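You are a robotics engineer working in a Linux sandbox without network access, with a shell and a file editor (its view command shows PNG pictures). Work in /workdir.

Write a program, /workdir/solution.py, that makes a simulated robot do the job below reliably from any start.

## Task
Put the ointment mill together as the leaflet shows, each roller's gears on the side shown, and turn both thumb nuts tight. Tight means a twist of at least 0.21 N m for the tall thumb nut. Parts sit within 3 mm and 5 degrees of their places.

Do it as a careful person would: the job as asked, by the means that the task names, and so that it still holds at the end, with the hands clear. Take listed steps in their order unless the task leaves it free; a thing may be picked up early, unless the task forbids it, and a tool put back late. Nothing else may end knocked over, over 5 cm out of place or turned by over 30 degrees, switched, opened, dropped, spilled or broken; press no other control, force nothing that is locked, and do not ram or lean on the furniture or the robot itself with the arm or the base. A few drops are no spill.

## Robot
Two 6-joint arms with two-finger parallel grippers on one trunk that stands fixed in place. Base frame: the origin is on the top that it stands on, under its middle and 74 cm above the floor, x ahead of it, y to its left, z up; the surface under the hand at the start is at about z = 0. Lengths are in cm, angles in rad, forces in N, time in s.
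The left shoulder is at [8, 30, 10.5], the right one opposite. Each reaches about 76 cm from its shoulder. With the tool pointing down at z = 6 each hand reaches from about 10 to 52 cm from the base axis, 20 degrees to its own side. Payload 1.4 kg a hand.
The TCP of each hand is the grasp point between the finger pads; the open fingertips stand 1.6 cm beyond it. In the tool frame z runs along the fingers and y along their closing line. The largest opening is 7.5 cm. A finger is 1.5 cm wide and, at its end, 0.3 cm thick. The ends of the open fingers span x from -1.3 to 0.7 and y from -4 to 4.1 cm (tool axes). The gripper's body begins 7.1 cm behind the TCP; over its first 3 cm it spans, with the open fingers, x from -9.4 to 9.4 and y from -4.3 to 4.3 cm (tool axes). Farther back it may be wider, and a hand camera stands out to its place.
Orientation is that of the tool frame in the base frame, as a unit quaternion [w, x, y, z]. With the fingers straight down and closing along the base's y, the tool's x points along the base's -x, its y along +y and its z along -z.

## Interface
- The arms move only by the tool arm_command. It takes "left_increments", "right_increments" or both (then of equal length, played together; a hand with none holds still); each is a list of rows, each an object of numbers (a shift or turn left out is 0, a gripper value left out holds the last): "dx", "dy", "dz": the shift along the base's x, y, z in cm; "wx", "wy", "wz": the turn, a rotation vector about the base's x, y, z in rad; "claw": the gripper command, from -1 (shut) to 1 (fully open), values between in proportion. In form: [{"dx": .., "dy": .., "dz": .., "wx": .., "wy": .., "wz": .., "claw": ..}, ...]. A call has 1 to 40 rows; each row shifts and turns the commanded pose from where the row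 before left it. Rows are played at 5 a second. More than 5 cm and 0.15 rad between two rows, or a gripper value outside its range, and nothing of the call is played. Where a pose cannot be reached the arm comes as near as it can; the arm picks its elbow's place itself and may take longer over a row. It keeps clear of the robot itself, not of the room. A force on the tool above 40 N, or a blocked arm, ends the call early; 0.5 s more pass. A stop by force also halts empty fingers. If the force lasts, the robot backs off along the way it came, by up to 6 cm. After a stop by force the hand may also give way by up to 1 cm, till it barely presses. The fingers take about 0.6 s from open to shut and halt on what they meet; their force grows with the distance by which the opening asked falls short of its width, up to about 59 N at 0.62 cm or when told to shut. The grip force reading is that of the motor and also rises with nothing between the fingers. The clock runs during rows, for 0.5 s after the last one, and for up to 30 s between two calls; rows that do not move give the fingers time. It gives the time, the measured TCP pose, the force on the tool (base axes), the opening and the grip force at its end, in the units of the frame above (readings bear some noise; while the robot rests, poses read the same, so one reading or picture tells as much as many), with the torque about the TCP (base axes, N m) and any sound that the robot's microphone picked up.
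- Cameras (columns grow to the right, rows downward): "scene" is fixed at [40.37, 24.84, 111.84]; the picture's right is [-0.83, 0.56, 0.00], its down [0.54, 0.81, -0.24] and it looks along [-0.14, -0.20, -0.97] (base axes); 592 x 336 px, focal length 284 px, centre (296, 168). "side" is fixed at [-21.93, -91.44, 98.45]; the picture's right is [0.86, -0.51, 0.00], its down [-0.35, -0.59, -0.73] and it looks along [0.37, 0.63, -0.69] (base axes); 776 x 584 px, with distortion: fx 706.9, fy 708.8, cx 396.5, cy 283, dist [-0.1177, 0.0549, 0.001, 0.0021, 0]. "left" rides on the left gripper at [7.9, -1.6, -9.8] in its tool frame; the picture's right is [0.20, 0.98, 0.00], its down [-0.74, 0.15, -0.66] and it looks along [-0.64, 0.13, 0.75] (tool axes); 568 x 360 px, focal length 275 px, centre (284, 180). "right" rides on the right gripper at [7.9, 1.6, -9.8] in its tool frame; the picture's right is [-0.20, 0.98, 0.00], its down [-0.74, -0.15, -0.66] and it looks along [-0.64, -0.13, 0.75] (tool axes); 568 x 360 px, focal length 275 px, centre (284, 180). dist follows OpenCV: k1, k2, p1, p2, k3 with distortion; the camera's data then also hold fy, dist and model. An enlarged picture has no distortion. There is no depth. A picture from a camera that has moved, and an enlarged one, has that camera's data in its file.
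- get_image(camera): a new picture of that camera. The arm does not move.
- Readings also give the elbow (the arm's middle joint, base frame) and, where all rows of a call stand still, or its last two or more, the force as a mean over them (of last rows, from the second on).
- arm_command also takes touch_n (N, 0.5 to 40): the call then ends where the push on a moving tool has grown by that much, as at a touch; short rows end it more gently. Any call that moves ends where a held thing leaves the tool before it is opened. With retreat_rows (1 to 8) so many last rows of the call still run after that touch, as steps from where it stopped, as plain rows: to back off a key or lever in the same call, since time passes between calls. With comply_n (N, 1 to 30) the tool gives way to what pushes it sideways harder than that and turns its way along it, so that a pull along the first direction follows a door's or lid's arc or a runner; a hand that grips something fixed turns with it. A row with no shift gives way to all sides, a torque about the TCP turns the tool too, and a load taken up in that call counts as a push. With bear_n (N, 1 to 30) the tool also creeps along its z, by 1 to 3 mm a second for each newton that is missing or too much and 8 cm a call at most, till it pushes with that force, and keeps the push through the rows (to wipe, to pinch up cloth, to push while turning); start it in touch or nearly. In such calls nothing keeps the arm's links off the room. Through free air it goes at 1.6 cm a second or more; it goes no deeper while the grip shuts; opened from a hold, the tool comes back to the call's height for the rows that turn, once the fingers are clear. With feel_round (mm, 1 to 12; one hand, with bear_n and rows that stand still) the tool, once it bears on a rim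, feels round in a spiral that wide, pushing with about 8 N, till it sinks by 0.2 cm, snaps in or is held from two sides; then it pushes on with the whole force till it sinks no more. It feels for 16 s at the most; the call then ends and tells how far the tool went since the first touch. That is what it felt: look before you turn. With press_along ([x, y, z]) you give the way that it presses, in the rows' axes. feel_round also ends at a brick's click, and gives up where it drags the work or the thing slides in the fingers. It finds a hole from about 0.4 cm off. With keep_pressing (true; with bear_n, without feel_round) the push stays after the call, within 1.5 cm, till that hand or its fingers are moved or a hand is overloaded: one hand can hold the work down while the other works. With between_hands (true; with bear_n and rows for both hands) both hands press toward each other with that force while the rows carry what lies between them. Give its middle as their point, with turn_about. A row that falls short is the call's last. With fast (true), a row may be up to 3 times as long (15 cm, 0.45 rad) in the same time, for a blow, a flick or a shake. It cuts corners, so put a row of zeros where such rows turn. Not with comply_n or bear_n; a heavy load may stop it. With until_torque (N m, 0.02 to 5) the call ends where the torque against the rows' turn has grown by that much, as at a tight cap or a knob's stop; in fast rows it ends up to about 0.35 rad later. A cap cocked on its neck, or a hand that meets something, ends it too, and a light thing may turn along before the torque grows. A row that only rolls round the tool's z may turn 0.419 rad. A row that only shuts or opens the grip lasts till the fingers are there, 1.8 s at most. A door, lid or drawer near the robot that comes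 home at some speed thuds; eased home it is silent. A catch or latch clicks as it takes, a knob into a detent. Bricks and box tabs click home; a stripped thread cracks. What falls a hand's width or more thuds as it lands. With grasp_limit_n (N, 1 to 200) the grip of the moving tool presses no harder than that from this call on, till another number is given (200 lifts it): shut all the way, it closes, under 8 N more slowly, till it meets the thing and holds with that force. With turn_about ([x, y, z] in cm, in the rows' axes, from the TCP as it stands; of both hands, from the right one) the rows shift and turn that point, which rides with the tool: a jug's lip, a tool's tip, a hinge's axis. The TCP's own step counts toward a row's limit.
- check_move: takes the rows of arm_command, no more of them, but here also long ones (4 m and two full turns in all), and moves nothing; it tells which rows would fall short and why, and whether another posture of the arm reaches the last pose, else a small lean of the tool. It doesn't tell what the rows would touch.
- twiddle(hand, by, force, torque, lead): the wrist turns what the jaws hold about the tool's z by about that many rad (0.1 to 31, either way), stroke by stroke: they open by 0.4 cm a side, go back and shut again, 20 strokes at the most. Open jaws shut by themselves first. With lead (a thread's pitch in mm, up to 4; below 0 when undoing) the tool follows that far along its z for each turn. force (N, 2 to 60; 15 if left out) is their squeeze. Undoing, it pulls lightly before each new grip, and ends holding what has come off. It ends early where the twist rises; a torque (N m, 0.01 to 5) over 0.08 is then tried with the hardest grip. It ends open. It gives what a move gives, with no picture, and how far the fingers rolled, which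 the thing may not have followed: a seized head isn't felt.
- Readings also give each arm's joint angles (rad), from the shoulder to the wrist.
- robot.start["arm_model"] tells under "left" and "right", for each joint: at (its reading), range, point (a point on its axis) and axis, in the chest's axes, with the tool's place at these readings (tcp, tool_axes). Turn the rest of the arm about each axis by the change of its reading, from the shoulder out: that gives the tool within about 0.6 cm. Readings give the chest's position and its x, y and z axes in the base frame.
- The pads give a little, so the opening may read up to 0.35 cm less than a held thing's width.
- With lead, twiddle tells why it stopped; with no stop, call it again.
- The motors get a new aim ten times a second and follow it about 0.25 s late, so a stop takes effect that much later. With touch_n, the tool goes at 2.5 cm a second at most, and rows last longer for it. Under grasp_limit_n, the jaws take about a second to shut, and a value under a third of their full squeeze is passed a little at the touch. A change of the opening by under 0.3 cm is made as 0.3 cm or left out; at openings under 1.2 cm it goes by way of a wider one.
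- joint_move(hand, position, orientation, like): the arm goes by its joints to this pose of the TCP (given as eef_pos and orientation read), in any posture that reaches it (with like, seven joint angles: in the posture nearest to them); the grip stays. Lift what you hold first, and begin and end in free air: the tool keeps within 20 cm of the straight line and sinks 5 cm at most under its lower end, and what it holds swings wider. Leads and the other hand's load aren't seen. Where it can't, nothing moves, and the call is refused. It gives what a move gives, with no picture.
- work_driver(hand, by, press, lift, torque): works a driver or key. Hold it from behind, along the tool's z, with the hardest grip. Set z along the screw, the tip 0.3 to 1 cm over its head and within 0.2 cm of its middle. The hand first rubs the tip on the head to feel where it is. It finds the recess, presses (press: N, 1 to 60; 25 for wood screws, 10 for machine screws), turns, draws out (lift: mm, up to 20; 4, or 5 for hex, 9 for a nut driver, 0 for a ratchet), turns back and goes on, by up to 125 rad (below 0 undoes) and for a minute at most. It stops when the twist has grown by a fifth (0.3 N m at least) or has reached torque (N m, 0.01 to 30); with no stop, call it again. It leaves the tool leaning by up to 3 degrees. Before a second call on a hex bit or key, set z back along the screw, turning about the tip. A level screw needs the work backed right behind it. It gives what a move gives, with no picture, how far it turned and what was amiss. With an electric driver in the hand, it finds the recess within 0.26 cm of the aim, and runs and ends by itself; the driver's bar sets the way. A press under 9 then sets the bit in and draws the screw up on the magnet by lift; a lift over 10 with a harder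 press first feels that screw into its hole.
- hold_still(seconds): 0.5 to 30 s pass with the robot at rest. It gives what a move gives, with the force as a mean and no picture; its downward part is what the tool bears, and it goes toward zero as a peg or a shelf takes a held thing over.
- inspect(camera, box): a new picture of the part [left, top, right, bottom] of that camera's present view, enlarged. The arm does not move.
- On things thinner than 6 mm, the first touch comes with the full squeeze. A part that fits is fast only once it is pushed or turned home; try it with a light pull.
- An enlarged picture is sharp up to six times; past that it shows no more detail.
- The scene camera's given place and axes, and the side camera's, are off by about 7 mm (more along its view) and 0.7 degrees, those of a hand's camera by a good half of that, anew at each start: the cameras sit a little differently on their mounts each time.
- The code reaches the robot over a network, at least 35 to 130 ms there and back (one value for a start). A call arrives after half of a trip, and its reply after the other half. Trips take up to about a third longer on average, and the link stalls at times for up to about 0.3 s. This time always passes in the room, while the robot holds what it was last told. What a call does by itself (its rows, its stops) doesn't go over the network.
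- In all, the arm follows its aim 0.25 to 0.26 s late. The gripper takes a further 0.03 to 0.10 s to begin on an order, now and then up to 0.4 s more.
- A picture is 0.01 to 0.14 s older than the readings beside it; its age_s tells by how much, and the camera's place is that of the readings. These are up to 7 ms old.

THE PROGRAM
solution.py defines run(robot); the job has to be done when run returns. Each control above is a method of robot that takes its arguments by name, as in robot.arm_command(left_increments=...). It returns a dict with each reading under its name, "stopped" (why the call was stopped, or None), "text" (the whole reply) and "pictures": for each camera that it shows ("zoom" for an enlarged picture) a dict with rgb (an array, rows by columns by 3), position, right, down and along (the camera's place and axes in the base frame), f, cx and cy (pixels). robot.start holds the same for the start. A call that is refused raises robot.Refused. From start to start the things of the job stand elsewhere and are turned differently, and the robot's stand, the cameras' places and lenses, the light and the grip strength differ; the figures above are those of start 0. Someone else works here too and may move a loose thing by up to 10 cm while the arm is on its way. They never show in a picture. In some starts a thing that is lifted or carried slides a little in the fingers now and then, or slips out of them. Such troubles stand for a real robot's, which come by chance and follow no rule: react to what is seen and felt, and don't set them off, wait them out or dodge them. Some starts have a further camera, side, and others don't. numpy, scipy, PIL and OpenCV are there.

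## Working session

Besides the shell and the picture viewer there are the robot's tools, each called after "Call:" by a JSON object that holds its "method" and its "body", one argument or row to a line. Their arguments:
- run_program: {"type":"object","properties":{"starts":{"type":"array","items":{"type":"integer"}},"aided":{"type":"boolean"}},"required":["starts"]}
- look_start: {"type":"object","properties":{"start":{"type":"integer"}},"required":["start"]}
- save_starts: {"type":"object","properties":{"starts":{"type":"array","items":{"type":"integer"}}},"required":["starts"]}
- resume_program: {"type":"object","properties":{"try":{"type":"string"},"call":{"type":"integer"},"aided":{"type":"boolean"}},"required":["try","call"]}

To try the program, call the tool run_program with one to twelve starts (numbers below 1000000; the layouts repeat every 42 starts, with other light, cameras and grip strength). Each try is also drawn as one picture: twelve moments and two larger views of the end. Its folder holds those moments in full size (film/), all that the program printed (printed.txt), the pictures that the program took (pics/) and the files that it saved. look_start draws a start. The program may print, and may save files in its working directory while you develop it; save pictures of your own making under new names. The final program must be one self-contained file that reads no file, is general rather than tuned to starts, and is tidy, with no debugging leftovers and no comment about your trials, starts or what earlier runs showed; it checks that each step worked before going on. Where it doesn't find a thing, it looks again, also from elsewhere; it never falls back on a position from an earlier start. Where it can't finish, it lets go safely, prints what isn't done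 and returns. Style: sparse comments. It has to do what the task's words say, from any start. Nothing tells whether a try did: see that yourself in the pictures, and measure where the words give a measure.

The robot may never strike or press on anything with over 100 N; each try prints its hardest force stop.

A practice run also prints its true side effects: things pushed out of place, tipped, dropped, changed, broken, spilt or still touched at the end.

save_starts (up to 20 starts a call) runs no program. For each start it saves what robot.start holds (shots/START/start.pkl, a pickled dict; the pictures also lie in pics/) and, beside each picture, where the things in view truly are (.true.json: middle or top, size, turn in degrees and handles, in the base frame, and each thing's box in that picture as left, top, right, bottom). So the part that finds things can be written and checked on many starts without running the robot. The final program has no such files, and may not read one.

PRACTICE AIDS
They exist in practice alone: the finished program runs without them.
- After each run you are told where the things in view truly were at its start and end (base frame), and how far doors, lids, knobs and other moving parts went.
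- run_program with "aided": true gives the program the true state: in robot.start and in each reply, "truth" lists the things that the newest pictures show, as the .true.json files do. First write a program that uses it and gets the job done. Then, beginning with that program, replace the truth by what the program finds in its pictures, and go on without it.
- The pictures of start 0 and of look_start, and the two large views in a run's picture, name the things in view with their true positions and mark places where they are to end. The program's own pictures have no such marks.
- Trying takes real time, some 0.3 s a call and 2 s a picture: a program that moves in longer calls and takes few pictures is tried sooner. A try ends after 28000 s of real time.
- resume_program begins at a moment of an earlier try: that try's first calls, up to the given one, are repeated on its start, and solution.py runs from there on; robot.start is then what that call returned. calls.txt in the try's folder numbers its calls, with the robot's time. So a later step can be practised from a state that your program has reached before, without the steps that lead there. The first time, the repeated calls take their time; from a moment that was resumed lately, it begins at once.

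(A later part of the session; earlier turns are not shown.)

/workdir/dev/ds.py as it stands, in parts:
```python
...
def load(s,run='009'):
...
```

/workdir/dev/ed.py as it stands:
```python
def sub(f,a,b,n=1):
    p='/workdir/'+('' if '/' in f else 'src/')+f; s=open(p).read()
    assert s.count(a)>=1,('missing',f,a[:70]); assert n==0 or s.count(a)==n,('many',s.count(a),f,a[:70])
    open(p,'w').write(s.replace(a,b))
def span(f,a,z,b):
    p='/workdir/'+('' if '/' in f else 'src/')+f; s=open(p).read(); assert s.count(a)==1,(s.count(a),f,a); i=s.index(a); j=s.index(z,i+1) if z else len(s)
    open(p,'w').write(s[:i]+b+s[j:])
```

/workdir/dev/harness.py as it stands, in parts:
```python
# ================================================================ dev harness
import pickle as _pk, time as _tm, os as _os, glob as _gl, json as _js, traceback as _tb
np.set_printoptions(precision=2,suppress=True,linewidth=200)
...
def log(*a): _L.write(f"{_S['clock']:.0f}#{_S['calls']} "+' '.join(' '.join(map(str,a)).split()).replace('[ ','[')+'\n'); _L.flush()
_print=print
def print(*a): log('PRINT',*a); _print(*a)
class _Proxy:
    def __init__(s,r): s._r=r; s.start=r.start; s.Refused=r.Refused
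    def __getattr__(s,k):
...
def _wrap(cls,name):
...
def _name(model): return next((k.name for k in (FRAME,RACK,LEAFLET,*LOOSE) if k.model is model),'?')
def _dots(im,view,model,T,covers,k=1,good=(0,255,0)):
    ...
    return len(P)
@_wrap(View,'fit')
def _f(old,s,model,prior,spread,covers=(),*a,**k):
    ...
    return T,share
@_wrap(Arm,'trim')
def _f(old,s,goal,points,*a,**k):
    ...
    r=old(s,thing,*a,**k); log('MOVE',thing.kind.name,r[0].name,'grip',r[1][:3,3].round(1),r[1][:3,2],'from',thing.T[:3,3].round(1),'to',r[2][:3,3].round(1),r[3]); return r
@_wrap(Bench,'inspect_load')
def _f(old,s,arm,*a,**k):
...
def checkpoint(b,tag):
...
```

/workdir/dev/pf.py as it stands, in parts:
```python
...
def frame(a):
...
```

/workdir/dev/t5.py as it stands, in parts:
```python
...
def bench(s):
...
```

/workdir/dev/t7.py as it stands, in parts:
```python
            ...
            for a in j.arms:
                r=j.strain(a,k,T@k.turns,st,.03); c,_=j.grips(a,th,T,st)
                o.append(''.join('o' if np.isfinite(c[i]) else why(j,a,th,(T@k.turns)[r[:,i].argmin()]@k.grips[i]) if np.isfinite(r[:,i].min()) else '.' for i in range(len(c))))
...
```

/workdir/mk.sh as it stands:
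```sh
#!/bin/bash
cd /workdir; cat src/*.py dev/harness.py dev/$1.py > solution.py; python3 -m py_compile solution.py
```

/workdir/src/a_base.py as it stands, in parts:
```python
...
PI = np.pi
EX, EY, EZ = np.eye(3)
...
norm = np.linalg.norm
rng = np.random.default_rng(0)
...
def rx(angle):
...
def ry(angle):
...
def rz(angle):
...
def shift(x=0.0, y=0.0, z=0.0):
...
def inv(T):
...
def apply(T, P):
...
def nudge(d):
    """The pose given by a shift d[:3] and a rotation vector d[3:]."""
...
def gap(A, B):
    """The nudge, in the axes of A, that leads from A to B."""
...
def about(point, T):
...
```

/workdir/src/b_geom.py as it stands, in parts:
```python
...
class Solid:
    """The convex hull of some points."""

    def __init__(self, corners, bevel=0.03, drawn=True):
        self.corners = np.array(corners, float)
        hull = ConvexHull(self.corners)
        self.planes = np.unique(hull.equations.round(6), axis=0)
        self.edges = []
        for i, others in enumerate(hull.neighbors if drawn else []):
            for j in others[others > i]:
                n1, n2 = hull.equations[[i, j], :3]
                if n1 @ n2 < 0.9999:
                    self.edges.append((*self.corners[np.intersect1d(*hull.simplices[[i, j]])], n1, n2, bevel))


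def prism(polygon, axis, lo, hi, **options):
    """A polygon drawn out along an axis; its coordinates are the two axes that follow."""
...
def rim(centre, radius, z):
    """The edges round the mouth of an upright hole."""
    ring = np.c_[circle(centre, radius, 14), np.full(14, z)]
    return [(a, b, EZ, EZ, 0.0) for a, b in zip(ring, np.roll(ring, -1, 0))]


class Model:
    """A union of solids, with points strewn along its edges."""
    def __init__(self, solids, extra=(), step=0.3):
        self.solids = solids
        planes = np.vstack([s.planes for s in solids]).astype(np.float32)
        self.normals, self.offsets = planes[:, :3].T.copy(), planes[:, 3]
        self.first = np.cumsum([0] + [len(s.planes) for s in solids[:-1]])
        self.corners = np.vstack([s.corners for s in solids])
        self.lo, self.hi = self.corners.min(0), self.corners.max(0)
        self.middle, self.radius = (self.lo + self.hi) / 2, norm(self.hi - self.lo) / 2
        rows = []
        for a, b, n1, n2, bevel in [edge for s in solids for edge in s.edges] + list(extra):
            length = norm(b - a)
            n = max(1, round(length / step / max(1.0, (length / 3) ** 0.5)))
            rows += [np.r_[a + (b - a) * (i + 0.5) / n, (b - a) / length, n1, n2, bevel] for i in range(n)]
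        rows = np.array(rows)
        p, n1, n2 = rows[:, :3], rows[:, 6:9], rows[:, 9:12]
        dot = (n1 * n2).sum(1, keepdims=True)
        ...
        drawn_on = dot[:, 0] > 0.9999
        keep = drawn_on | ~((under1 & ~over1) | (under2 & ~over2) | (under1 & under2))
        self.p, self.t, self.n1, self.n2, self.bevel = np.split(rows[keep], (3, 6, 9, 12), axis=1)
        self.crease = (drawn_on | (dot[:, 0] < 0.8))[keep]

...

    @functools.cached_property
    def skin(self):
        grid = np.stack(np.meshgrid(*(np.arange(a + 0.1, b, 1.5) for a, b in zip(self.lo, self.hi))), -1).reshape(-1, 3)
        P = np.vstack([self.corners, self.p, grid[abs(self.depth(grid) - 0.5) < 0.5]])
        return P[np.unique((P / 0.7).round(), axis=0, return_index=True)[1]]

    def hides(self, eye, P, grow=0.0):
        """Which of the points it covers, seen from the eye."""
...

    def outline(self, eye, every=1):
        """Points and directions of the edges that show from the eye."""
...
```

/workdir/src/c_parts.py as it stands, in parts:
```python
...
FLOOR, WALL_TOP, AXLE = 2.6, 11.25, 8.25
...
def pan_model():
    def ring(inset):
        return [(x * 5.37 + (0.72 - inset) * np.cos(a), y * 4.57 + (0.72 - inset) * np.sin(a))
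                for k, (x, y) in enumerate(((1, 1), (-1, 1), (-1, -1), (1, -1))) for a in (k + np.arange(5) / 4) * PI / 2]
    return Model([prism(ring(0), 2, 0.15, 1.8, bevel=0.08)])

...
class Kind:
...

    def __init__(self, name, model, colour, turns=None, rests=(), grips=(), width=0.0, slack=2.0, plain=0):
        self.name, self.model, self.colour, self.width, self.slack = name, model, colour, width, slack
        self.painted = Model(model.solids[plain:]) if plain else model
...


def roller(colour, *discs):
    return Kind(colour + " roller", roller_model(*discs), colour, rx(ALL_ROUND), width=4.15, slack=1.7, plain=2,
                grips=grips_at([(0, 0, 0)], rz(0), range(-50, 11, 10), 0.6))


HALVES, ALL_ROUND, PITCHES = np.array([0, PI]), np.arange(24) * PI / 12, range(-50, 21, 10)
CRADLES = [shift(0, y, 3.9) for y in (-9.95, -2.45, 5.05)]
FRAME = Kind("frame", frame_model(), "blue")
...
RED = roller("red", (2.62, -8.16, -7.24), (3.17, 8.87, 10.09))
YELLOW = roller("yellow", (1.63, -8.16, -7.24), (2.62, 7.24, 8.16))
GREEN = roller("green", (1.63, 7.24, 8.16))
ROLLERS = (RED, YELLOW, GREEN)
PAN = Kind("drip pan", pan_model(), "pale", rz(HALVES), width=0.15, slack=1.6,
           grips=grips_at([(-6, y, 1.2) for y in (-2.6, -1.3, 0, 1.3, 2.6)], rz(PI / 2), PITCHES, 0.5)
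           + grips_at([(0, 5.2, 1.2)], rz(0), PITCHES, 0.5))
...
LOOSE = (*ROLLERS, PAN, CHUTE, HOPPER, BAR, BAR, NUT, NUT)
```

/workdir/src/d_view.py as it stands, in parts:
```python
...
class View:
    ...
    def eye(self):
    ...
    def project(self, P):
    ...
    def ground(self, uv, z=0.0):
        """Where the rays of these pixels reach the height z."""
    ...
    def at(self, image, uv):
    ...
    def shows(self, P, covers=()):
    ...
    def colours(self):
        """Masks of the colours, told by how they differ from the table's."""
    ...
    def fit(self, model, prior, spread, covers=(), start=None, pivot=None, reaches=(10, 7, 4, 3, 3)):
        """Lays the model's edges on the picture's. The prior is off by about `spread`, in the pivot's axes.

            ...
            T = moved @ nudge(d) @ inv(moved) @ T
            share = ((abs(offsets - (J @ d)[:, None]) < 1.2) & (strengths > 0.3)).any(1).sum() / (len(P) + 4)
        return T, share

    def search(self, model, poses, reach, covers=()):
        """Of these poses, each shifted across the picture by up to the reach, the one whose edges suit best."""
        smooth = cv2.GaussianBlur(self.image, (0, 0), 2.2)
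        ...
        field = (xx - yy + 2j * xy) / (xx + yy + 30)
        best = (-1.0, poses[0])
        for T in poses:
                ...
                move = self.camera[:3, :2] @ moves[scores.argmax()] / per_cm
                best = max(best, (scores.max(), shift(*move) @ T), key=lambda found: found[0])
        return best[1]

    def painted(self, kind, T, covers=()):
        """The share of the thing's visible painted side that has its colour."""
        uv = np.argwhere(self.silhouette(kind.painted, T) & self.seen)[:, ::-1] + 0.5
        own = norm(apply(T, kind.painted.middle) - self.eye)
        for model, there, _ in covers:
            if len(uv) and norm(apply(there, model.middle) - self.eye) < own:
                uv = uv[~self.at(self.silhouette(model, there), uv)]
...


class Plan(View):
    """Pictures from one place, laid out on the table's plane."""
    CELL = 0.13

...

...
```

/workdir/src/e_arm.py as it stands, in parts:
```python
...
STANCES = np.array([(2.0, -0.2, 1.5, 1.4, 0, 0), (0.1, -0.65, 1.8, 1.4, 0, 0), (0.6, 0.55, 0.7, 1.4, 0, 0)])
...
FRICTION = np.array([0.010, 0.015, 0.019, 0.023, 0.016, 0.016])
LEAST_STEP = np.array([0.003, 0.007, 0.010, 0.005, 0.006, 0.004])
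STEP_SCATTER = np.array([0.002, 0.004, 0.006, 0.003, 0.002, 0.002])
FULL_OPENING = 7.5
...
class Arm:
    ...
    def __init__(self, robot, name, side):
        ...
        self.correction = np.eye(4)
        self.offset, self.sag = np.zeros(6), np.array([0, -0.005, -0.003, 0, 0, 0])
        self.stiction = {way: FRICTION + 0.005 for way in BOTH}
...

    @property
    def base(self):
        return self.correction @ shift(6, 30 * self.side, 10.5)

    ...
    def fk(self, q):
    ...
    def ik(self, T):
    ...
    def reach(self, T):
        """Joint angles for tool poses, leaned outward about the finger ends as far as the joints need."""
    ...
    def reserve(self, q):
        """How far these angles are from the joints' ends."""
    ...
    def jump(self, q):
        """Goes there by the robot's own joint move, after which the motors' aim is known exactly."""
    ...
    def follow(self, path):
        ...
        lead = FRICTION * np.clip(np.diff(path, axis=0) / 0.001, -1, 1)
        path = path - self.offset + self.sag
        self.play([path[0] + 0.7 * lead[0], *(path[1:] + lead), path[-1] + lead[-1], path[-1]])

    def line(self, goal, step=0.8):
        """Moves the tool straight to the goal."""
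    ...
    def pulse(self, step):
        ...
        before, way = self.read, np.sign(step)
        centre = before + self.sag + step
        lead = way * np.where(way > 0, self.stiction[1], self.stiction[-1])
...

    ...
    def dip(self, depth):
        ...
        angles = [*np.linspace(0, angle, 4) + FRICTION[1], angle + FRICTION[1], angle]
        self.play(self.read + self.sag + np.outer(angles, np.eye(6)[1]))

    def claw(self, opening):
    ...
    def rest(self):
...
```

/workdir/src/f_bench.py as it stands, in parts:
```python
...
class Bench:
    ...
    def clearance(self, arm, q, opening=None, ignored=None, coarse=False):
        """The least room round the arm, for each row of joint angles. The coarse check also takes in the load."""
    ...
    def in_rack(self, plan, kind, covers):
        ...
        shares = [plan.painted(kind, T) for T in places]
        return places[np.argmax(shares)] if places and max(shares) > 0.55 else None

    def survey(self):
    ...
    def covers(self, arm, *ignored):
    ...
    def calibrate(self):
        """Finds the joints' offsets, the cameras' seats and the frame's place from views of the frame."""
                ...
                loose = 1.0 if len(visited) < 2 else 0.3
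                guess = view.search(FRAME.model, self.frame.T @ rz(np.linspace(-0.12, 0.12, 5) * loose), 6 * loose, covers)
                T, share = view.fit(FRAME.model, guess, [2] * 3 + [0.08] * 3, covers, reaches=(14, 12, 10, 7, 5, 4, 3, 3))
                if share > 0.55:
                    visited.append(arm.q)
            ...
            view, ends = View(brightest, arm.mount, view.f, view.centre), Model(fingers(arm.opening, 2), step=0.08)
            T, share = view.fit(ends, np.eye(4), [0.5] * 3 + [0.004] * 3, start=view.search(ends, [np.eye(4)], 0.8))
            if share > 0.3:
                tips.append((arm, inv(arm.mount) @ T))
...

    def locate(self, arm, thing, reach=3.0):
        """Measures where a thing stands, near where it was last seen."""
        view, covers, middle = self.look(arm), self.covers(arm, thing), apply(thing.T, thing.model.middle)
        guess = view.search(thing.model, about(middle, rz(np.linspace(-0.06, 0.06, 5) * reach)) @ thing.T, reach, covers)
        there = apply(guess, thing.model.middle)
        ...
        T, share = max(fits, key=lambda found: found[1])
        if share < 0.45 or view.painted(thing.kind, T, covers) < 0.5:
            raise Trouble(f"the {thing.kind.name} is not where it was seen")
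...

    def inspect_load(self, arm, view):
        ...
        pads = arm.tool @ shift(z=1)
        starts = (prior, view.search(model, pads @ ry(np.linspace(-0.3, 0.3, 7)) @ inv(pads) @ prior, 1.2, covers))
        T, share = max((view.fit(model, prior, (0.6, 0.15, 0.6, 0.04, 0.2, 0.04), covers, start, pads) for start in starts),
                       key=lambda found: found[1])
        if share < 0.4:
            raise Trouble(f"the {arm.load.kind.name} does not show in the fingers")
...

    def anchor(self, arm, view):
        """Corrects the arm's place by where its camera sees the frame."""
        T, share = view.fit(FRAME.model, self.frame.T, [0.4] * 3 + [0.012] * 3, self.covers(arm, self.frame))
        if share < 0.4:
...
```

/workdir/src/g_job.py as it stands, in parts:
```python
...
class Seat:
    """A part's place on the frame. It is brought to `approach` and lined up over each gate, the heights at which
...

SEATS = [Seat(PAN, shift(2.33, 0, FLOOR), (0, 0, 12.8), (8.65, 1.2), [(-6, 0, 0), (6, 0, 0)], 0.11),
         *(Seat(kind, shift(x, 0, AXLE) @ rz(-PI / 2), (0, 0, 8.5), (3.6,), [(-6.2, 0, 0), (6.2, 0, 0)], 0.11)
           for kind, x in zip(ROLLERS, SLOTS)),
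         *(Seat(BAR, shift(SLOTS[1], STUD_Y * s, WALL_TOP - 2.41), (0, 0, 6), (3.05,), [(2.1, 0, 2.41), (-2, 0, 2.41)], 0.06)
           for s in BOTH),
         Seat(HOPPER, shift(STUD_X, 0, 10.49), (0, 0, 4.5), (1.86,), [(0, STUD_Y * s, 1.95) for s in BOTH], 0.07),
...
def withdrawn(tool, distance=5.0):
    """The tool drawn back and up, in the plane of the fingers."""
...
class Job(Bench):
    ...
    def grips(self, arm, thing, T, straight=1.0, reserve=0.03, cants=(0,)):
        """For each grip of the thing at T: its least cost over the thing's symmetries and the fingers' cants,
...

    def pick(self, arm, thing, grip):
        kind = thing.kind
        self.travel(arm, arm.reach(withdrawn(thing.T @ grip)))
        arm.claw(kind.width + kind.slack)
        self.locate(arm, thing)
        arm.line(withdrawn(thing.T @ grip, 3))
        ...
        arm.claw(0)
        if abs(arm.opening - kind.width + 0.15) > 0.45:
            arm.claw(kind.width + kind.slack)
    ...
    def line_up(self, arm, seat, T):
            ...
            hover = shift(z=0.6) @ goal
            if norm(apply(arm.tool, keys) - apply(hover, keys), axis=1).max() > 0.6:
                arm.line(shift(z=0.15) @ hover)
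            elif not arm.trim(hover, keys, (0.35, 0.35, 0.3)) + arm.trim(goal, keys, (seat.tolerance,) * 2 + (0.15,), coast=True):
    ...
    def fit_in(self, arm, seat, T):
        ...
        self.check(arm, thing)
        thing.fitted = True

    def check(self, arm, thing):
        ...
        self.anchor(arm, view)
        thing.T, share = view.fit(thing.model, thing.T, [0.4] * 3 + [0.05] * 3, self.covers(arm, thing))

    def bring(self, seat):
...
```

View /workdir/dev/m.png

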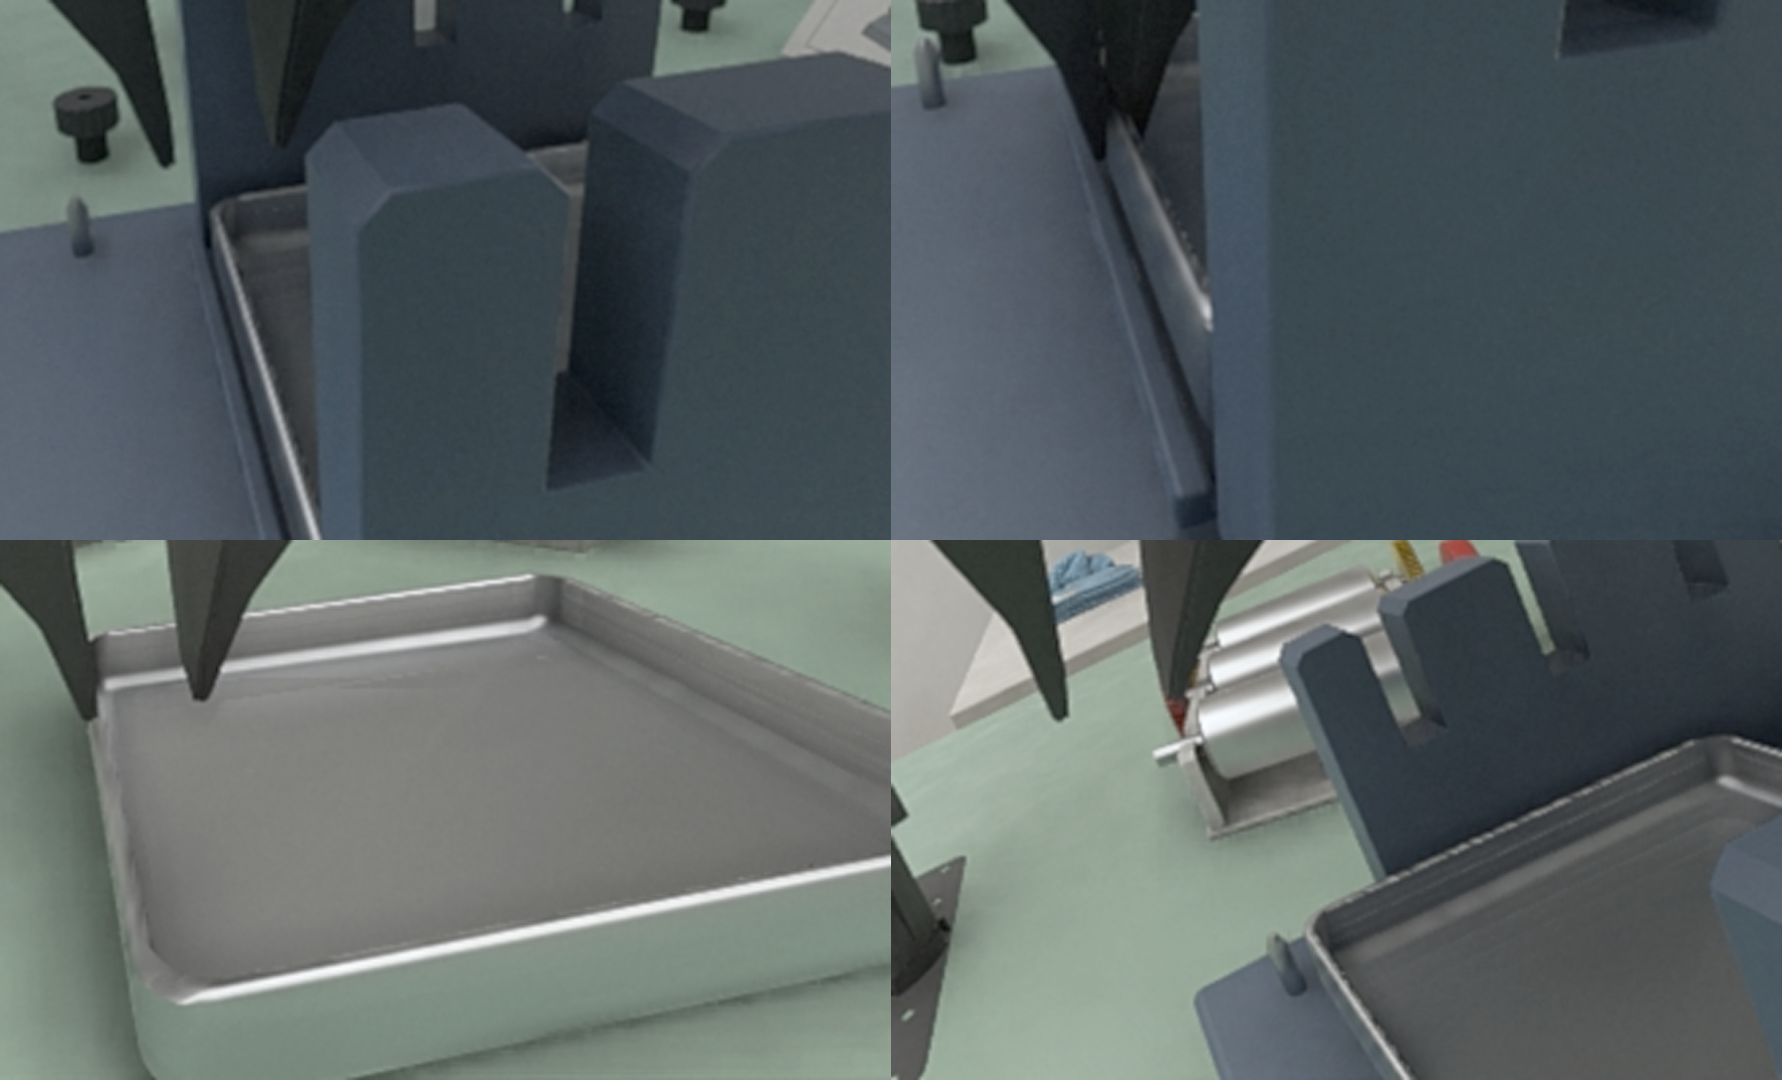

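```bash
cd /workdir && cat > /tmp/e.py <<'E'
exec(open('/workdir/dev/ed.py').read())
sub('b_geom.py','''    """The convex hull of some points."""

    def __init__(self, corners, bevel=0.03, drawn=True):''','''    """The convex hull of some points. The edges of a smooth one show only on its outline."""

    def __init__(self, corners, bevel=0.03, smooth=False):''')
sub('b_geom.py','hull.neighbors if drawn else []','hull.neighbors')
sub('b_geom.py','n1, n2, bevel))\n\n\ndef prism','n1, n2, bevel, crease))\n\n\ndef prism')
sub('b_geom.py','''                if n1 @ n2 < 0.9999:
''','''                if n1 @ n2 < 0.9999:
                    crease = n1 @ n2 < 0.8 and not smooth
''')
sub('b_geom.py','(a, b, EZ, EZ, 0.0) for','(a, b, EZ, EZ, 0.0, True) for')
sub('b_geom.py','for a, b, n1, n2, bevel in [edge','for a, b, n1, n2, *style in [edge')
sub('b_geom.py','n1, n2, bevel] for i in range(n)]','n1, n2, style] for i in range(n)]')
sub('b_geom.py','''self.bevel = np.split(rows[keep], (3, 6, 9, 12), axis=1)
        self.crease = (drawn_on | (dot[:, 0] < 0.8))[keep]''','''self.bevel, crease = np.split(rows[keep], (3, 6, 9, 12, 13), axis=1)
        self.crease = crease[:, 0] > 0''')
sub('c_parts.py','for a in (k + np.arange(5) / 4) * PI / 2]\n    return Model([prism(ring(0), 2, 0.15, 1.8, bevel=0.08)])','''for a in (k + np.arange(3) / 2) * PI / 2]
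    outer, inner = ring(0), ring(0.3)
    return Model([prism([outer[i - 1], outer[i], inner[i], inner[i - 1]], 2, 0.1, 1.8, bevel=0.13, smooth=True) for i in range(12)]
                 + [prism(ring(0.15), 2, 0.12, 0.3, smooth=True)])''')
sub('c_parts.py','width=0.15, slack=1.6','width=0.33, slack=1.4')
sub('c_parts.py','width=0.0, slack=2.0, plain=0):\n        self.name, self.model, self.colour, self.width, self.slack = name, model, colour, width, slack',
 'width=0.0, slack=2.0, weight=0.3, plain=0):\n        self.name, self.model, self.colour, self.width, self.slack, self.weight = name, model, colour, width, slack, weight')
sub('c_parts.py','slack=1.7, plain=2','slack=1.7, weight=4.0, plain=2')
sub('c_parts.py','width=0.33, slack=1.4','width=0.33, slack=1.4, weight=1.1')
sub('e_arm.py','self.offset, self.sag = np.zeros(6), np.array([0, -0.005, -0.003, 0, 0, 0])','self.offset = np.zeros(6)')
sub('e_arm.py','LEAST_STEP =','STIFFNESS = np.array([8000, 8000, 8000, 1000, 1000, 1000])\nLEAST_STEP =')
sub('e_arm.py','''    @property
    def hand(self):''','''    def sag(self, q):
        """What the motors' aim needs on top of these angles to bear the weight."""
        own = np.array([0, -0.004, -0.003, 0, 0, 0])
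        if not self.load:
            return own
        heights = apply(self.fk(q[..., None, :] + 1e-4 * np.eye(7, 6)) @ self.hold, self.load.model.middle)[..., 2]
        return own + self.load.kind.weight * (heights[..., :6] - heights[..., 6:]) / 1e-4 / STIFFNESS

    @property
    def hand(self):''')
sub('e_arm.py','path - self.offset + self.sag','path - self.offset + self.sag(path)')
sub('e_arm.py','before + self.sag + step','before + self.sag(self.q) + step')
sub('e_arm.py','self.read + self.sag + np.outer','self.read + self.sag(self.q) + np.outer')
# multi-start
sub('d_view.py','''            share = ((abs(offsets - (J @ d)[:, None]) < 1.2) & (strengths > 0.3)).any(1).sum() / (len(P) + 4)
        return T, share
''','''            share = (np.exp(-0.5 * (offsets - (J @ d)[:, None]) ** 2) * np.minimum(strengths / 0.6, 1)).max(1).sum() / (len(P) + 4)
        return T, share

    def best_fit(self, model, prior, spread, covers, starts, pivot=None):
        """The best fit from these starts, and from others strewn round the best so far."""
        pivot = shift(*apply(prior, model.middle)) if pivot is None else pivot

        def merit(found):
            return found[1] - 0.01 * ((gap(pivot, found[0] @ inv(prior) @ pivot) / spread) ** 2).sum()

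        best = max((self.fit(model, prior, spread, covers, start, pivot) for start in starts), key=merit)
        for d in rng.normal(0, np.minimum(np.multiply(spread, 0.6), [0.3] * 3 + [0.04] * 3), (5, 6)):
            start = pivot @ nudge(d) @ inv(pivot) @ best[0]
            best = max(best, self.fit(model, prior, spread, covers, start, pivot, (7, 5, 4, 3, 3)), key=merit)
        return best
''')
sub('d_view.py','''"""Of these poses, each shifted across the picture by up to the reach, the one whose edges suit best."""''','''"""These poses, best first, each shifted across the picture by up to the reach to where its edges suit."""''')
sub('d_view.py','best = (-1.0, poses[0])','found = [(-1.0, poses[0])]')
sub('d_view.py','''                best = max(best, (scores.max(), shift(*move) @ T), key=lambda found: found[0])
        return best[1]
''','''                found.append((scores.max(), shift(*move) @ T))
        return [T for _, T in sorted(found, key=lambda pair: -pair[0])][:len(poses)]
''')
span('d_view.py','    def painted(','\n\nclass Plan','''    def painted(self, kind, T, covers=()):
        """The share of the thing's visible painted side that has its colour."""
        P = apply(T, kind.painted.surface)
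        uv = self.project(P[self.shows(P, [*covers, (kind.model, T, 0)])])
        return (self.at(self.colours[kind.colour], uv).sum() + 3) / (len(uv) + 5)
''')
sub('b_geom.py','''    def hides(self''','''    @functools.cached_property
    def surface(self):
        faces = np.vstack([s.corners[ConvexHull(s.corners).simplices] for s in self.solids])
        areas = norm(np.cross(faces[:, 1] - faces[:, 0], faces[:, 2] - faces[:, 0]), axis=1)
        return (rng.choice(faces, 800, p=areas / areas.sum()) * rng.dirichlet((1, 1, 1), 800)[..., None]).sum(1)

    def hides(self''')
sub('f_bench.py','max(shares) > 0.55','max(shares) > 0.45')
sub('f_bench.py','''6 * loose, covers)
''','''6 * loose, covers)[0]
''')
sub('f_bench.py','if share > 0.55:','if share > 0.48:')
sub('f_bench.py','[np.eye(4)], 0.8))','[np.eye(4)], 0.8)[0])')
sub('f_bench.py','if share > 0.3:','if share > 0.25:')
span('f_bench.py','        guess = view.search(thing.model, about','        if share < 0.45','''        guesses = np.array(view.search(thing.model, about(middle, rz(np.linspace(-0.06, 0.06, 7) * reach)) @ thing.T, reach, covers)[:3])
        there = apply(guesses, thing.model.middle)
        guesses = shift(*(view.ground(view.project(there), middle[2]) - there).T) @ guesses
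        T, share = view.best_fit(thing.model, thing.T, (reach, reach, 0.4, 0.012, 0.012, 0.2), covers, [thing.T, *guesses])
''')
sub('f_bench.py','if share < 0.45 or view.painted(thing.kind, T, covers) < 0.5:','if share < 0.4 or view.painted(thing.kind, T, covers) < 0.3:')
span('f_bench.py','        starts = (prior, view.search','        if share < 0.4:','''        guesses = view.search(model, pads @ ry(np.linspace(-0.3, 0.3, 7)) @ inv(pads) @ prior, 1.2, covers)[:2]
        T, share = view.best_fit(model, prior, (0.6, 0.1, 0.6, 0.03, 0.15, 0.03), covers, [prior, *guesses], pads)
''')
sub('f_bench.py','''view.fit(FRAME.model, self.frame.T, [0.4] * 3 + [0.012] * 3, self.covers(arm, self.frame))''','''view.best_fit(FRAME.model, self.frame.T, [0.4] * 3 + [0.012] * 3, self.covers(arm, self.frame), [self.frame.T])''')
sub('g_job.py','''        arm.claw(kind.width + kind.slack)
        self.locate(arm, thing)''','''        arm.claw(self.widest(arm, thing, grip))
        self.locate(arm, thing)''')
sub('g_job.py','''    def pick(self''','''    def widest(self, arm, thing, grip):
        """How far the fingers have room to open round the thing."""
        q = arm.reach(np.array([withdrawn(thing.T @ grip, distance) for distance in (0, 2, 5)]))
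        openings = np.linspace(min(thing.kind.width + 3.6, FULL_OPENING), thing.kind.width + thing.kind.slack, 3)
        return next((opening for opening in openings if self.clearance(arm, q, opening, thing).min() > 0.2), openings[-1])

    def pick(self''')
sub('g_job.py','if abs(arm.opening - kind.width + 0.15) > 0.45:','if not max(0.1, kind.width - 0.45) < arm.opening < kind.width + 0.3:')
sub('g_job.py','Seat(PAN, shift(2.33, 0, FLOOR), (0, 0, 12.8), (8.65, 1.2)','Seat(PAN, shift(2.4, 0, 3.0), (0, 0, 12.4), (8.4, 1.2)')
sub('g_job.py','''axis=1).max() > 0.6:
                arm.line(shift(z=0.15) @ hover)''','''axis=1).max() > 0.9:
                arm.line(shift(z=0.3) @ hover)''')
# harness
span('dev/harness.py',"@_wrap(View,'fit')","@_wrap(Arm,'trim')",'''def _fit(old,s,model,prior,spread,covers=(),*a,**k):
    _S['depth']=_S.get('depth',0)+1
    try: T,share=old(s,model,prior,spread,covers,*a,**k)
    finally: _S['depth']-=1
    if type(s) is View and not _S['depth']:
        if not hasattr(s,'im'): _S['n']+=1; s.no=_S['n']; s.fits=[]; s.im=((cv2.resize(s.rgb[...,::-1],None,fx=1.5,fy=1.5,interpolation=cv2.INTER_CUBIC)/255)**.7*255).astype(np.uint8)
        n=_dots(s.im,s,model,T,covers,1.5,(0,255,0) if model is FRAME.model else (255,255,0)); cv2.imwrite(f'v{s.no:03d}.jpg',s.im[::-1,::-1])
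        m=shift(*apply(prior,model.middle)); d=gap(m,T@inv(prior)@m); kind=next((k for k in LOOSE if k.model is model),None)
        log(f'  fit v{s.no} {_name(model)} q{share*100:.0f} n{n}',f'p{s.painted(kind,T,covers)*100:.0f}' if kind else '',d[:3],np.round(d[3:]*1e3).astype(int))
        if hasattr(s,'info'):
            C=inv(s.camera); s.fits.append(dict(name=_name(model),prior=C@prior,T=C@T,share=share,covers=[(_name(m),C@X,g) for m,X,g in covers]))
            _pk.dump(dict(s.info,fits=s.fits,png=cv2.imencode('.png',s.rgb)[1],camera=s.camera,colour=s.table_colour),open(f'v{s.no:03d}.pkl','wb'))
    return T,share
_wrap(View,'fit')(_fit); _wrap(View,'best_fit')(_fit)
@_wrap(Bench,'look')
def _f(old,s,arm,*a,**k):
    v=old(s,arm,*a,**k); v.info=dict(side=arm.side,opening=arm.opening,mount=arm.mount,read=arm.read,truth=_S['truth'],frame=s.frame.T,load=arm.load and arm.load.kind.name); return v
''')
sub('dev/harness.py',"import pickle as _pk","import pickle as _pk")
E
python3 /tmp/e.py; cat > dev/x2.py <<'E'
def main(robot,b):
    if b is None:
        b=Job(robot); b.done=0
        for arm in b.arms: arm.jump(np.r_[arm.q[0],STANCES[0][1:]])
        b.survey(); b.calibrate()
    for seat in SEATS[b.done:7]:
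        b.arms[0].rest(); checkpoint(b,b.done)
        try: b.bring(seat)
        except Trouble as e:
            log('TROUBLE',e)
            if 'not where' not in str(e): raise
            b.survey(); b.bring(seat)
        b.done+=1
    b.arms[0].rest(); checkpoint(b,b.done)
E
./mk.sh x2; tail -5 runs/017_start13/log.txt | cut -c1-200; df -h /workdir | tail -1
sed -i 's/r=j.strain(a,k,T@k.turns,st,.03); c,_=/r=j.strain(a,(T@k.turns)[:,None]@k.grips,st,.03); c,*_=/' dev/t7.py; python3 - <<'E'
__name__='x'
exec(open('/workdir/dev/t5.py').read())
j=bench(13); a=j.arms[0]
for seat in SEATS[:4]:
    th=next(t for t in j.things if t.kind is seat.kind); k=th.kind; T=j.frame.T@seat.T
    if k in(YELLOW,GREEN,RED):
      print(k.name)
      for ang in (0,20,30,37,45,52,60,67):
        tools=T@rx(np.radians(ang))@k.grips[:7]; q=a.ik(tools); print(ang,tools[5,0,2].round(2),j.clearance(a,q,k.width+k.slack,th),a.reserve(q))
    th.T=T
E
```

```text
342#194 fit v48 red roller q90 n99 [-0.03 0.09 -0.11] [-19 -1 -9]
342#194 CHECK red roller [6.68 -0.03 8.16] TRUE [6.7 -0.8 8.5] yaw -90 tilt 15 mine-true [-0. -0.1 -0.3] myaw -90 frame [25.4, 10.0] -90
344#195 CHECKPOINT 2 cpu 28
344#195 EXC ['run:1299', 'main:1310', 'bring:1174', 'next_move:1093'] <run_path>.Trouble: no hand can bring the yellow roller from where it lies
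344#195 END cpu 29 rss 178
/dev/vda        252G  2.5G   79G   4% /
red roller
0 0.0 [-0.58 -0.31  0.72  1.02  0.18  0.19 -0.13] [0.5  0.68 0.61 0.5  0.38 0.26 0.13]
20 0.34 [-1.   -0.29  0.74  1.24  0.33 -0.6  -1.15] [0.47 0.56 0.66 0.77 0.73 0.59 0.43]
30 0.5 [-1.25 -0.65  0.44  0.39 -0.5  -1.29 -1.15] [0.33 0.41 0.5  0.61 0.74 0.75 0.57]
37 0.6 [-1.25 -1.24 -0.11 -0.26 -0.62 -1.29 -1.19] [0.23 0.31 0.4  0.51 0.64 0.77 0.66]
45 0.71 [-1.2  -1.04 -0.58 -0.98 -1.21 -1.29 -1.3 ] [0.12 0.19 0.28 0.39 0.52 0.64 0.53]
52 0.79 [-1.38 -1.07 -1.01 -1.04 -1.22 -1.29 -1.28] [0.03 0.09 0.18 0.29 0.43 0.52 0.41]
60 0.87 [-1.38 -1.23 -1.01 -1.27 -1.24 -1.29 -1.31] [-0.07 -0.02  0.07  0.18  0.32  0.39  0.28]
67 0.92 [-2.16 -1.45 -1.01 -1.19 -1.3  -1.29 -1.31] [-0.15 -0.11 -0.03  0.08  0.22  0.28  0.17]
yellow roller
0 0.0 [-1.46 -1.41 -1.36 -1.28 -1.27 -1.29 -1.36] [0.52 0.7  0.65 0.54 0.42 0.29 0.16]
20 0.34 [-1.15 -1.15 -1.13 -1.1  -1.05 -0.98 -1.15] [0.35 0.45 0.55 0.67 0.7  0.56 0.4 ]
30 0.5 [-1.06 -0.75 -0.73 -0.68 -0.61 -0.8  -1.09] [0.22 0.32 0.42 0.54 0.67 0.69 0.51]
37 0.6 [-1.06 -0.65 -0.36 -0.31 -0.32 -1.29 -1.19] [0.14 0.23 0.33 0.45 0.58 0.72 0.59]
45 0.71 [-1.06 -0.74  0.08  0.13 -0.34 -1.29 -1.04] [0.04 0.12 0.22 0.35 0.49 0.58 0.51]
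52 0.79 [-1.13 -0.74  0.33  0.49 -0.32 -1.17 -1.15] [-0.05  0.03  0.13  0.26  0.4   0.45  0.39]
60 0.87 [-2.05 -1.07  0.33  0.82 -0.27 -0.82 -1.15] [-0.15 -0.08  0.02  0.15  0.31  0.31  0.25]
67 0.92 [-2.59 -2.27 -0.86  0.31 -0.29 -1.11 -1.15] [-0.24 -0.17 -0.07  0.06  0.22  0.19  0.13]
green roller
0 0.0 [-1.46 -1.41 -1.36 -1.28 -1.27 -1.29 -1.36] [0.47 0.59 0.67 0.55 0.43 0.31 0.18]
20 0.34 [-1.15 -1.15 -1.13 -1.1  -1.05 -0.98 -1.04] [0.26 0.36 0.48 0.6  0.66 0.52 0.36]
30 0.5 [-0.76 -0.75 -0.73 -0.68 -0.61 -0.52 -0.6 ] [0.15 0.25 0.37 0.49 0.63 0.61 0.44]
37 0.6 [-0.39 -0.39 -0.36 -0.31 -0.24 -0.15 -0.23] [0.07 0.17 0.29 0.42 0.56 0.67 0.48]
45 0.71 [-0.05  0.05  0.08  0.13  0.2   0.29  0.21] [-0.02  0.08  0.2   0.33  0.48  0.54  0.5 ]
52 0.79 [-1.45  0.07  0.39  0.42  0.47  0.53  0.48] [-0.09 -0.    0.12  0.26  0.42  0.41  0.38]
60 0.87 [-2.37 -1.42  0.34  0.38  0.43  0.48  0.41] [-0.19 -0.1   0.02  0.17  0.32  0.26  0.25]
67 0.92 [-2.58 -2.36 -0.86  0.36  0.38  0.2   0.29] [-0.27 -0.19 -0.07  0.09  0.19  0.14  0.14]
```

```bash
cd /workdir && cat > /tmp/e.py <<'E'
exec(open('/workdir/dev/ed.py').read())
sub('c_parts.py','np.arange(24) * PI / 12','np.arange(48) * PI / 24')
sub('g_job.py','''        thing.fitted = True
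''','''        thing.T, thing.fitted = T, True
''')
sub('g_job.py','view.fit(thing.model, thing.T, [0.4] * 3 + [0.05] * 3, self.covers(arm, thing))','view.best_fit(thing.model, thing.T, [0.4] * 3 + [0.05] * 3, self.covers(arm, thing), [thing.T])')
sub('dev/harness.py',"""@_wrap(Bench,'inspect_load')""","""@_wrap(Job,'grips')
def _f(old,s,arm,thing,*a,**k):
    r=old(s,arm,thing,*a,**k)
    if len(a)<3 or a[2]<.1: log('  grips',arm.name,np.flatnonzero(np.isfinite(r[0]))[:12])
    return r
@_wrap(Bench,'inspect_load')""")
E
python3 /tmp/e.py; ./mk.sh x2
```

```text
(no output)
```

Call:
{"method": "run_program", "body": {
  "starts": [0,3,8,13,28],
  "aided": true
}}

```text
start 0: the program crashed; ended at 231 s after 96 calls; force stops 0; side effects: w mill pan is still touched; picture: runs/018_start0/film.png
truly, at the start (base frame, cm): drip pan middle [16.4, -15.5, 0.9], turned -34.0 degrees; outlet chute middle [37.1, -18.9, 3.3], turned -88.0 degrees; feed hopper middle [23.8, -33.2, 1.9], turned -1.0 degrees; bearing bar middle [20.6, -42.8, 1.8], turned -80.0 degrees; bearing bar middle [47.3, -28.2, 1.8], turned -123.0 degrees; red geared roller middle [33.9, 33.5, 3.9], turned -19.0 degrees; yellow geared roller middle [35.5, 40.9, 3.9], turned -19.0 degrees; green geared roller middle [30.6, 26.7, 3.9], turned -19.0 degrees; tall thumb nut middle [50.8, 27.9, 1.5], turned -26.0 degrees; tall thumb nut middle [61.8, 36.4, 1.5], turned -127.0 degrees; roller draining rack middle [33.9, 36.1, 2.3], turned -19.0 degrees; ointment mill frame middle [30.4, 5.0, 7.2], turned -90.0 degrees; leaflet middle [65.1, 9.1, 13.3], turned -89.0 degrees; batch label box middle [69.9, -53.0, 2.5], turned -102.0 degrees
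truly, at the end (base frame, cm): drip pan middle [32.8, 4.8, 6.0], turned 91.0 degrees; outlet chute middle [37.1, -18.9, 3.3], turned -88.0 degrees; feed hopper middle [23.8, -33.2, 1.9], turned -1.0 degrees; bearing bar middle [20.6, -42.8, 1.8], turned -80.0 degrees; bearing bar middle [47.3, -28.2, 1.8], turned -123.0 degrees; red geared roller middle [33.9, 33.5, 3.9], turned -19.0 degrees; yellow geared roller middle [35.5, 40.9, 3.9], turned -19.0 degrees; green geared roller middle [30.6, 26.7, 3.9], turned -19.0 degrees; tall thumb nut middle [50.8, 27.9, 1.5], turned -26.0 degrees; tall thumb nut middle [61.8, 36.4, 1.5], turned -127.0 degrees; ointment mill frame middle [30.4, 5.0, 7.2], turned -90.0 degrees; roller draining rack middle [33.9, 36.1, 2.3], turned -19.0 degrees; leaflet middle [65.1, 9.1, 13.3], turned -89.0 degrees
.name} does not show in the fingers")
<run_path>.Trouble: the drip pan does not show in the fingers

Traceback (most recent call last):
  File "solution.py", line 1347, in run
    _pk.dump(_S['wr'],open('wr.pkl','wb')); log('END cpu',round(_tm.process_time()),'rss',__import__('resource').getrusage(0).ru_maxrss//1000)
    ~~~~~~~~^^^^^^^^^^^^^^^^^^^^^^^^^^^^^^
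_pickle.PicklingError: Can't pickle <class '<run_path>.Arm'>: import of module '<run_path>' failed

start 3: the program crashed; ended at 184 s after 92 calls; force stops 0; side effects: w mill pan is still touched; picture: runs/018_start3/film.png
truly, at the start (base frame, cm): drip pan middle [23.0, -22.4, 0.9], turned -48.0 degrees; outlet chute middle [48.6, -6.4, 3.3], turned -61.0 degrees; feed hopper middle [28.2, -44.2, 1.9], turned 114.0 degrees; bearing bar middle [42.0, -28.2, 1.8], turned 170.0 degrees; bearing bar middle [58.2, -29.4, 1.8], turned -118.0 degrees; red geared roller middle [37.9, 33.8, 3.9], turned -6.0 degrees; yellow geared roller middle [37.7, 41.4, 3.9], turned -6.0 degrees; green geared roller middle [36.2, 26.4, 3.9], turned -6.0 degrees; tall thumb nut middle [23.1, 23.5, 1.5], turned 34.0 degrees; tall thumb nut middle [57.4, 28.9, 1.5], turned -100.0 degrees; roller draining rack middle [37.2, 36.3, 2.3], turned -6.0 degrees; ointment mill frame middle [30.4, 5.0, 7.2], turned -90.0 degrees; leaflet middle [66.6, 1.9, 13.3], turned -91.0 degrees; batch label box middle [69.9, -53.0, 2.5], turned -102.0 degrees
truly, at the end (base frame, cm): drip pan middle [32.5, 4.8, 5.9], turned 91.0 degrees; outlet chute middle [48.6, -6.4, 3.3], turned -61.0 degrees; feed hopper middle [28.2, -44.2, 1.9], turned 114.0 degrees; bearing bar middle [42.0, -28.2, 1.8], turned 170.0 degrees; bearing bar middle [58.2, -29.4, 1.8], turned -118.0 degrees; red geared roller middle [37.9, 33.8, 3.9], turned -6.0 degrees; yellow geared roller middle [37.7, 41.4, 3.9], turned -6.0 degrees; green geared roller middle [36.2, 26.4, 3.9], turned -6.0 degrees; tall thumb nut middle [23.1, 23.5, 1.5], turned 34.0 degrees; tall thumb nut middle [57.4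, 28.9, 1.5], turned -100.0 degrees; ointment mill frame middle [30.4, 5.0, 7.2], turned -90.0 degrees; roller draining rack middle [37.2, 36.3, 2.3], turned -6.0 degrees; leaflet middle [66.6, 1.9, 13.3], turned -91.0 degrees
.name} does not show in the fingers")
<run_path>.Trouble: the drip pan does not show in the fingers

Traceback (most recent call last):
  File "solution.py", line 1347, in run
    _pk.dump(_S['wr'],open('wr.pkl','wb')); log('END cpu',round(_tm.process_time()),'rss',__import__('resource').getrusage(0).ru_maxrss//1000)
    ~~~~~~~~^^^^^^^^^^^^^^^^^^^^^^^^^^^^^^
_pickle.PicklingError: Can't pickle <class '<run_path>.Arm'>: import of module '<run_path>' failed

start 8: the program crashed; ended at 222 s after 97 calls; force stops 0; side effects: none; picture: runs/018_start8/film.png
truly, at the start (base frame, cm): drip pan middle [14.5, -8.0, 0.9], turned -75.0 degrees; outlet chute middle [47.2, -10.7, 3.3], turned -75.0 degrees; feed hopper middle [24.9, -30.3, 1.9], turned 46.0 degrees; bearing bar middle [58.5, -34.8, 1.8], turned -129.0 degrees; bearing bar middle [40.2, -27.3, 1.8], turned -128.0 degrees; red geared roller middle [34.2, 33.7, 3.9], turned -1.0 degrees; yellow geared roller middle [33.3, 41.2, 3.9], turned -1.0 degrees; green geared roller middle [33.2, 26.2, 3.9], turned -1.0 degrees; tall thumb nut middle [58.8, 40.3, 1.5], turned 29.0 degrees; tall thumb nut middle [45.0, 48.2, 1.5], turned 179.0 degrees; roller draining rack middle [33.3, 36.2, 2.3], turned -1.0 degrees; batch label box middle [69.9, -48.0, 2.5], turned -102.0 degrees; ointment mill frame middle [30.4, 10.0, 7.2], turned -90.0 degrees
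truly, at the end (base frame, cm): drip pan middle [27.2, -17.0, 0.9], turned 5.0 degrees; outlet chute middle [47.2, -10.7, 3.3], turned -75.0 degrees; feed hopper middle [24.9, -30.3, 1.9], turned 46.0 degrees; bearing bar middle [58.5, -34.8, 1.8], turned -129.0 degrees; bearing bar middle [40.2, -27.3, 1.8], turned -128.0 degrees; red geared roller middle [34.2, 33.7, 3.9], turned -1.0 degrees; yellow geared roller middle [33.3, 41.2, 3.9], turned -1.0 degrees; green geared roller middle [33.2, 26.2, 3.9], turned -1.0 degrees; tall thumb nut middle [58.8, 40.3, 1.5], turned 29.0 degrees; tall thumb nut middle [45.0, 48.2, 1.5], turned 179.0 degrees; ointment mill frame middle [30.4, 10.0, 7.2], turned -90.0 degrees; roller draining rack middle [33.3, 36.2, 2.3], turned -1.0 degrees; leaflet middle [64.6, 9.6, 13.3], turned -87.0 degrees
ing.kind.name} is not where it was seen")
<run_path>.Trouble: the drip pan is not where it was seen

Traceback (most recent call last):
  File "solution.py", line 1347, in run
    _pk.dump(_S['wr'],open('wr.pkl','wb')); log('END cpu',round(_tm.process_time()),'rss',__import__('resource').getrusage(0).ru_maxrss//1000)
    ~~~~~~~~^^^^^^^^^^^^^^^^^^^^^^^^^^^^^^
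_pickle.PicklingError: Can't pickle <class '<run_path>.Arm'>: import of module '<run_path>' failed

start 13: the program crashed; ended at 334 s after 200 calls; force stops 0; side effects: w mill pan is still touched; w mill frame is still touched; picture: runs/018_start13/film.png
truly, at the start (base frame, cm): drip pan middle [38.5, -10.4, 0.9], turned 25.0 degrees; outlet chute middle [42.1, 23.7, 3.3], turned 79.0 degrees; feed hopper middle [21.5, -8.2, 1.9], turned -54.0 degrees; bearing bar middle [54.9, -21.5, 1.8], turned 99.0 degrees; bearing bar middle [23.7, -28.8, 1.8], turned 54.0 degrees; red geared roller middle [26.6, 30.9, 3.9], turned 3.0 degrees; yellow geared roller middle [25.4, 38.4, 3.9], turned 3.0 degrees; green geared roller middle [26.1, 23.4, 3.9], turned 3.0 degrees; tall thumb nut middle [24.9, 51.4, 1.5], turned 163.0 degrees; tall thumb nut middle [39.2, 51.0, 1.5], turned -61.0 degrees; roller draining rack middle [25.6, 33.3, 2.3], turned 3.0 degrees; ointment mill frame middle [25.4, 10.0, 7.2], turned -90.0 degrees; leaflet middle [61.0, 7.4, 13.3], turned -90.0 degrees; batch label box middle [64.9, -48.0, 2.5], turned -102.0 degrees
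truly, at the end (base frame, cm): drip pan middle [28.1, 10.2, 6.5], turned 90.0 degrees; outlet chute middle [42.1, 23.7, 3.3], turned 79.0 degrees; feed hopper middle [21.5, -8.2, 1.9], turned -54.0 degrees; bearing bar middle [54.9, -21.5, 1.8], turned 99.0 degrees; bearing bar middle [23.7, -28.8, 1.8], turned 54.0 degrees; red geared roller middle [26.6, 30.9, 3.9], turned 3.0 degrees; yellow geared roller middle [25.4, 38.4, 3.9], turned 3.0 degrees; green geared roller middle [26.1, 23.4, 3.9], turned 3.0 degrees; tall thumb nut middle [24.9, 51.4, 1.5], turned 163.0 degrees; tall thumb nut middle [39.2, 51.0, 1.5], turned -61.0 degrees; ointment mill frame middle [25.4, 10.0, 7.2], turned -90.0 degrees; roller draining rack middle [25.6, 33.3, 2.3], turned 3.0 degrees; leaflet middle [61.0, 7.4, 13.3], turned -90.0 degrees
.name} does not show in the fingers")
<run_path>.Trouble: the drip pan does not show in the fingers

Traceback (most recent call last):
  File "solution.py", line 1347, in run
    _pk.dump(_S['wr'],open('wr.pkl','wb')); log('END cpu',round(_tm.process_time()),'rss',__import__('resource').getrusage(0).ru_maxrss//1000)
    ~~~~~~~~^^^^^^^^^^^^^^^^^^^^^^^^^^^^^^
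_pickle.PicklingError: Can't pickle <class '<run_path>.Arm'>: import of module '<run_path>' failed

start 28: the program crashed; ended at 929 s after 657 calls; force stops 0; side effects: none; picture: runs/018_start28/film.png
truly, at the start (base frame, cm): drip pan middle [28.3, -21.8, 0.9], turned -85.0 degrees; outlet chute middle [46.9, -28.7, 3.3], turned -165.0 degrees; feed hopper middle [27.2, -35.6, 1.9], turned 4.0 degrees; bearing bar middle [61.0, -44.3, 1.8], turned -104.0 degrees; bearing bar middle [19.4, -47.2, 1.8], turned -17.0 degrees; red geared roller middle [43.8, 17.1, 3.9], turned -19.0 degrees; yellow geared roller middle [45.4, 24.5, 3.9], turned -19.0 degrees; green geared roller middle [40.5, 10.3, 3.9], turned -19.0 degrees; tall thumb nut middle [32.9, 40.3, 1.5], turned -26.0 degrees; tall thumb nut middle [28.0, 8.1, 1.5], turned 85.0 degrees; roller draining rack middle [43.8, 19.7, 2.3], turned -19.0 degrees; ointment mill frame middle [30.4, -5.0, 7.2], turned -90.0 degrees; leaflet middle [66.3, -5.0, 13.3], turned -90.0 degrees; cream base tub middle [69.9, 55.0, 7.0], turned -78.0 degrees
truly, at the end (base frame, cm): drip pan middle [32.8, -5.2, 3.9], turned -90.0 degrees; outlet chute middle [46.9, -28.7, 3.3], turned -165.0 degrees; feed hopper middle [35.2, -4.5, 15.0], turned 91.0 degrees; bearing bar middle [32.9, -11.3, 10.9], turned -90.0 degrees; bearing bar middle [33.6, 1.4, 13.6], turned -89.0 degrees; red geared roller middle [37.0, -5.9, 8.5], turned -90.0 degrees; yellow geared roller middle [32.8, -5.0, 8.5], turned -90.0 degrees; green geared roller middle [28.7, -5.1, 8.5], turned -90.0 degrees; tall thumb nut middle [32.9, 40.3, 1.5], turned -26.0 degrees; tall thumb nut middle [28.0, 8.1, 1.5],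 turned 85.0 degrees; ointment mill frame middle [30.4, -5.0, 7.2], turned -90.0 degrees; roller draining rack middle [43.8, 19.8, 2.3], turned -19.0 degrees; leaflet middle [66.3, -5.0, 13.3], turned -90.0 degrees
Traceback (most recent call last):
  File "solution.py", line 1347, in run
    _pk.dump(_S['wr'],open('wr.pkl','wb')); log('END cpu',round(_tm.process_time()),'rss',__import__('resource').getrusage(0).ru_maxrss//1000)
    ~~~~~~~~^^^^^^^^^^^^^^^^^^^^^^^^^^^^^^
_pickle.PicklingError: Can't pickle <class '<run_path>.Arm'>: import of module '<run_path>' failed
```

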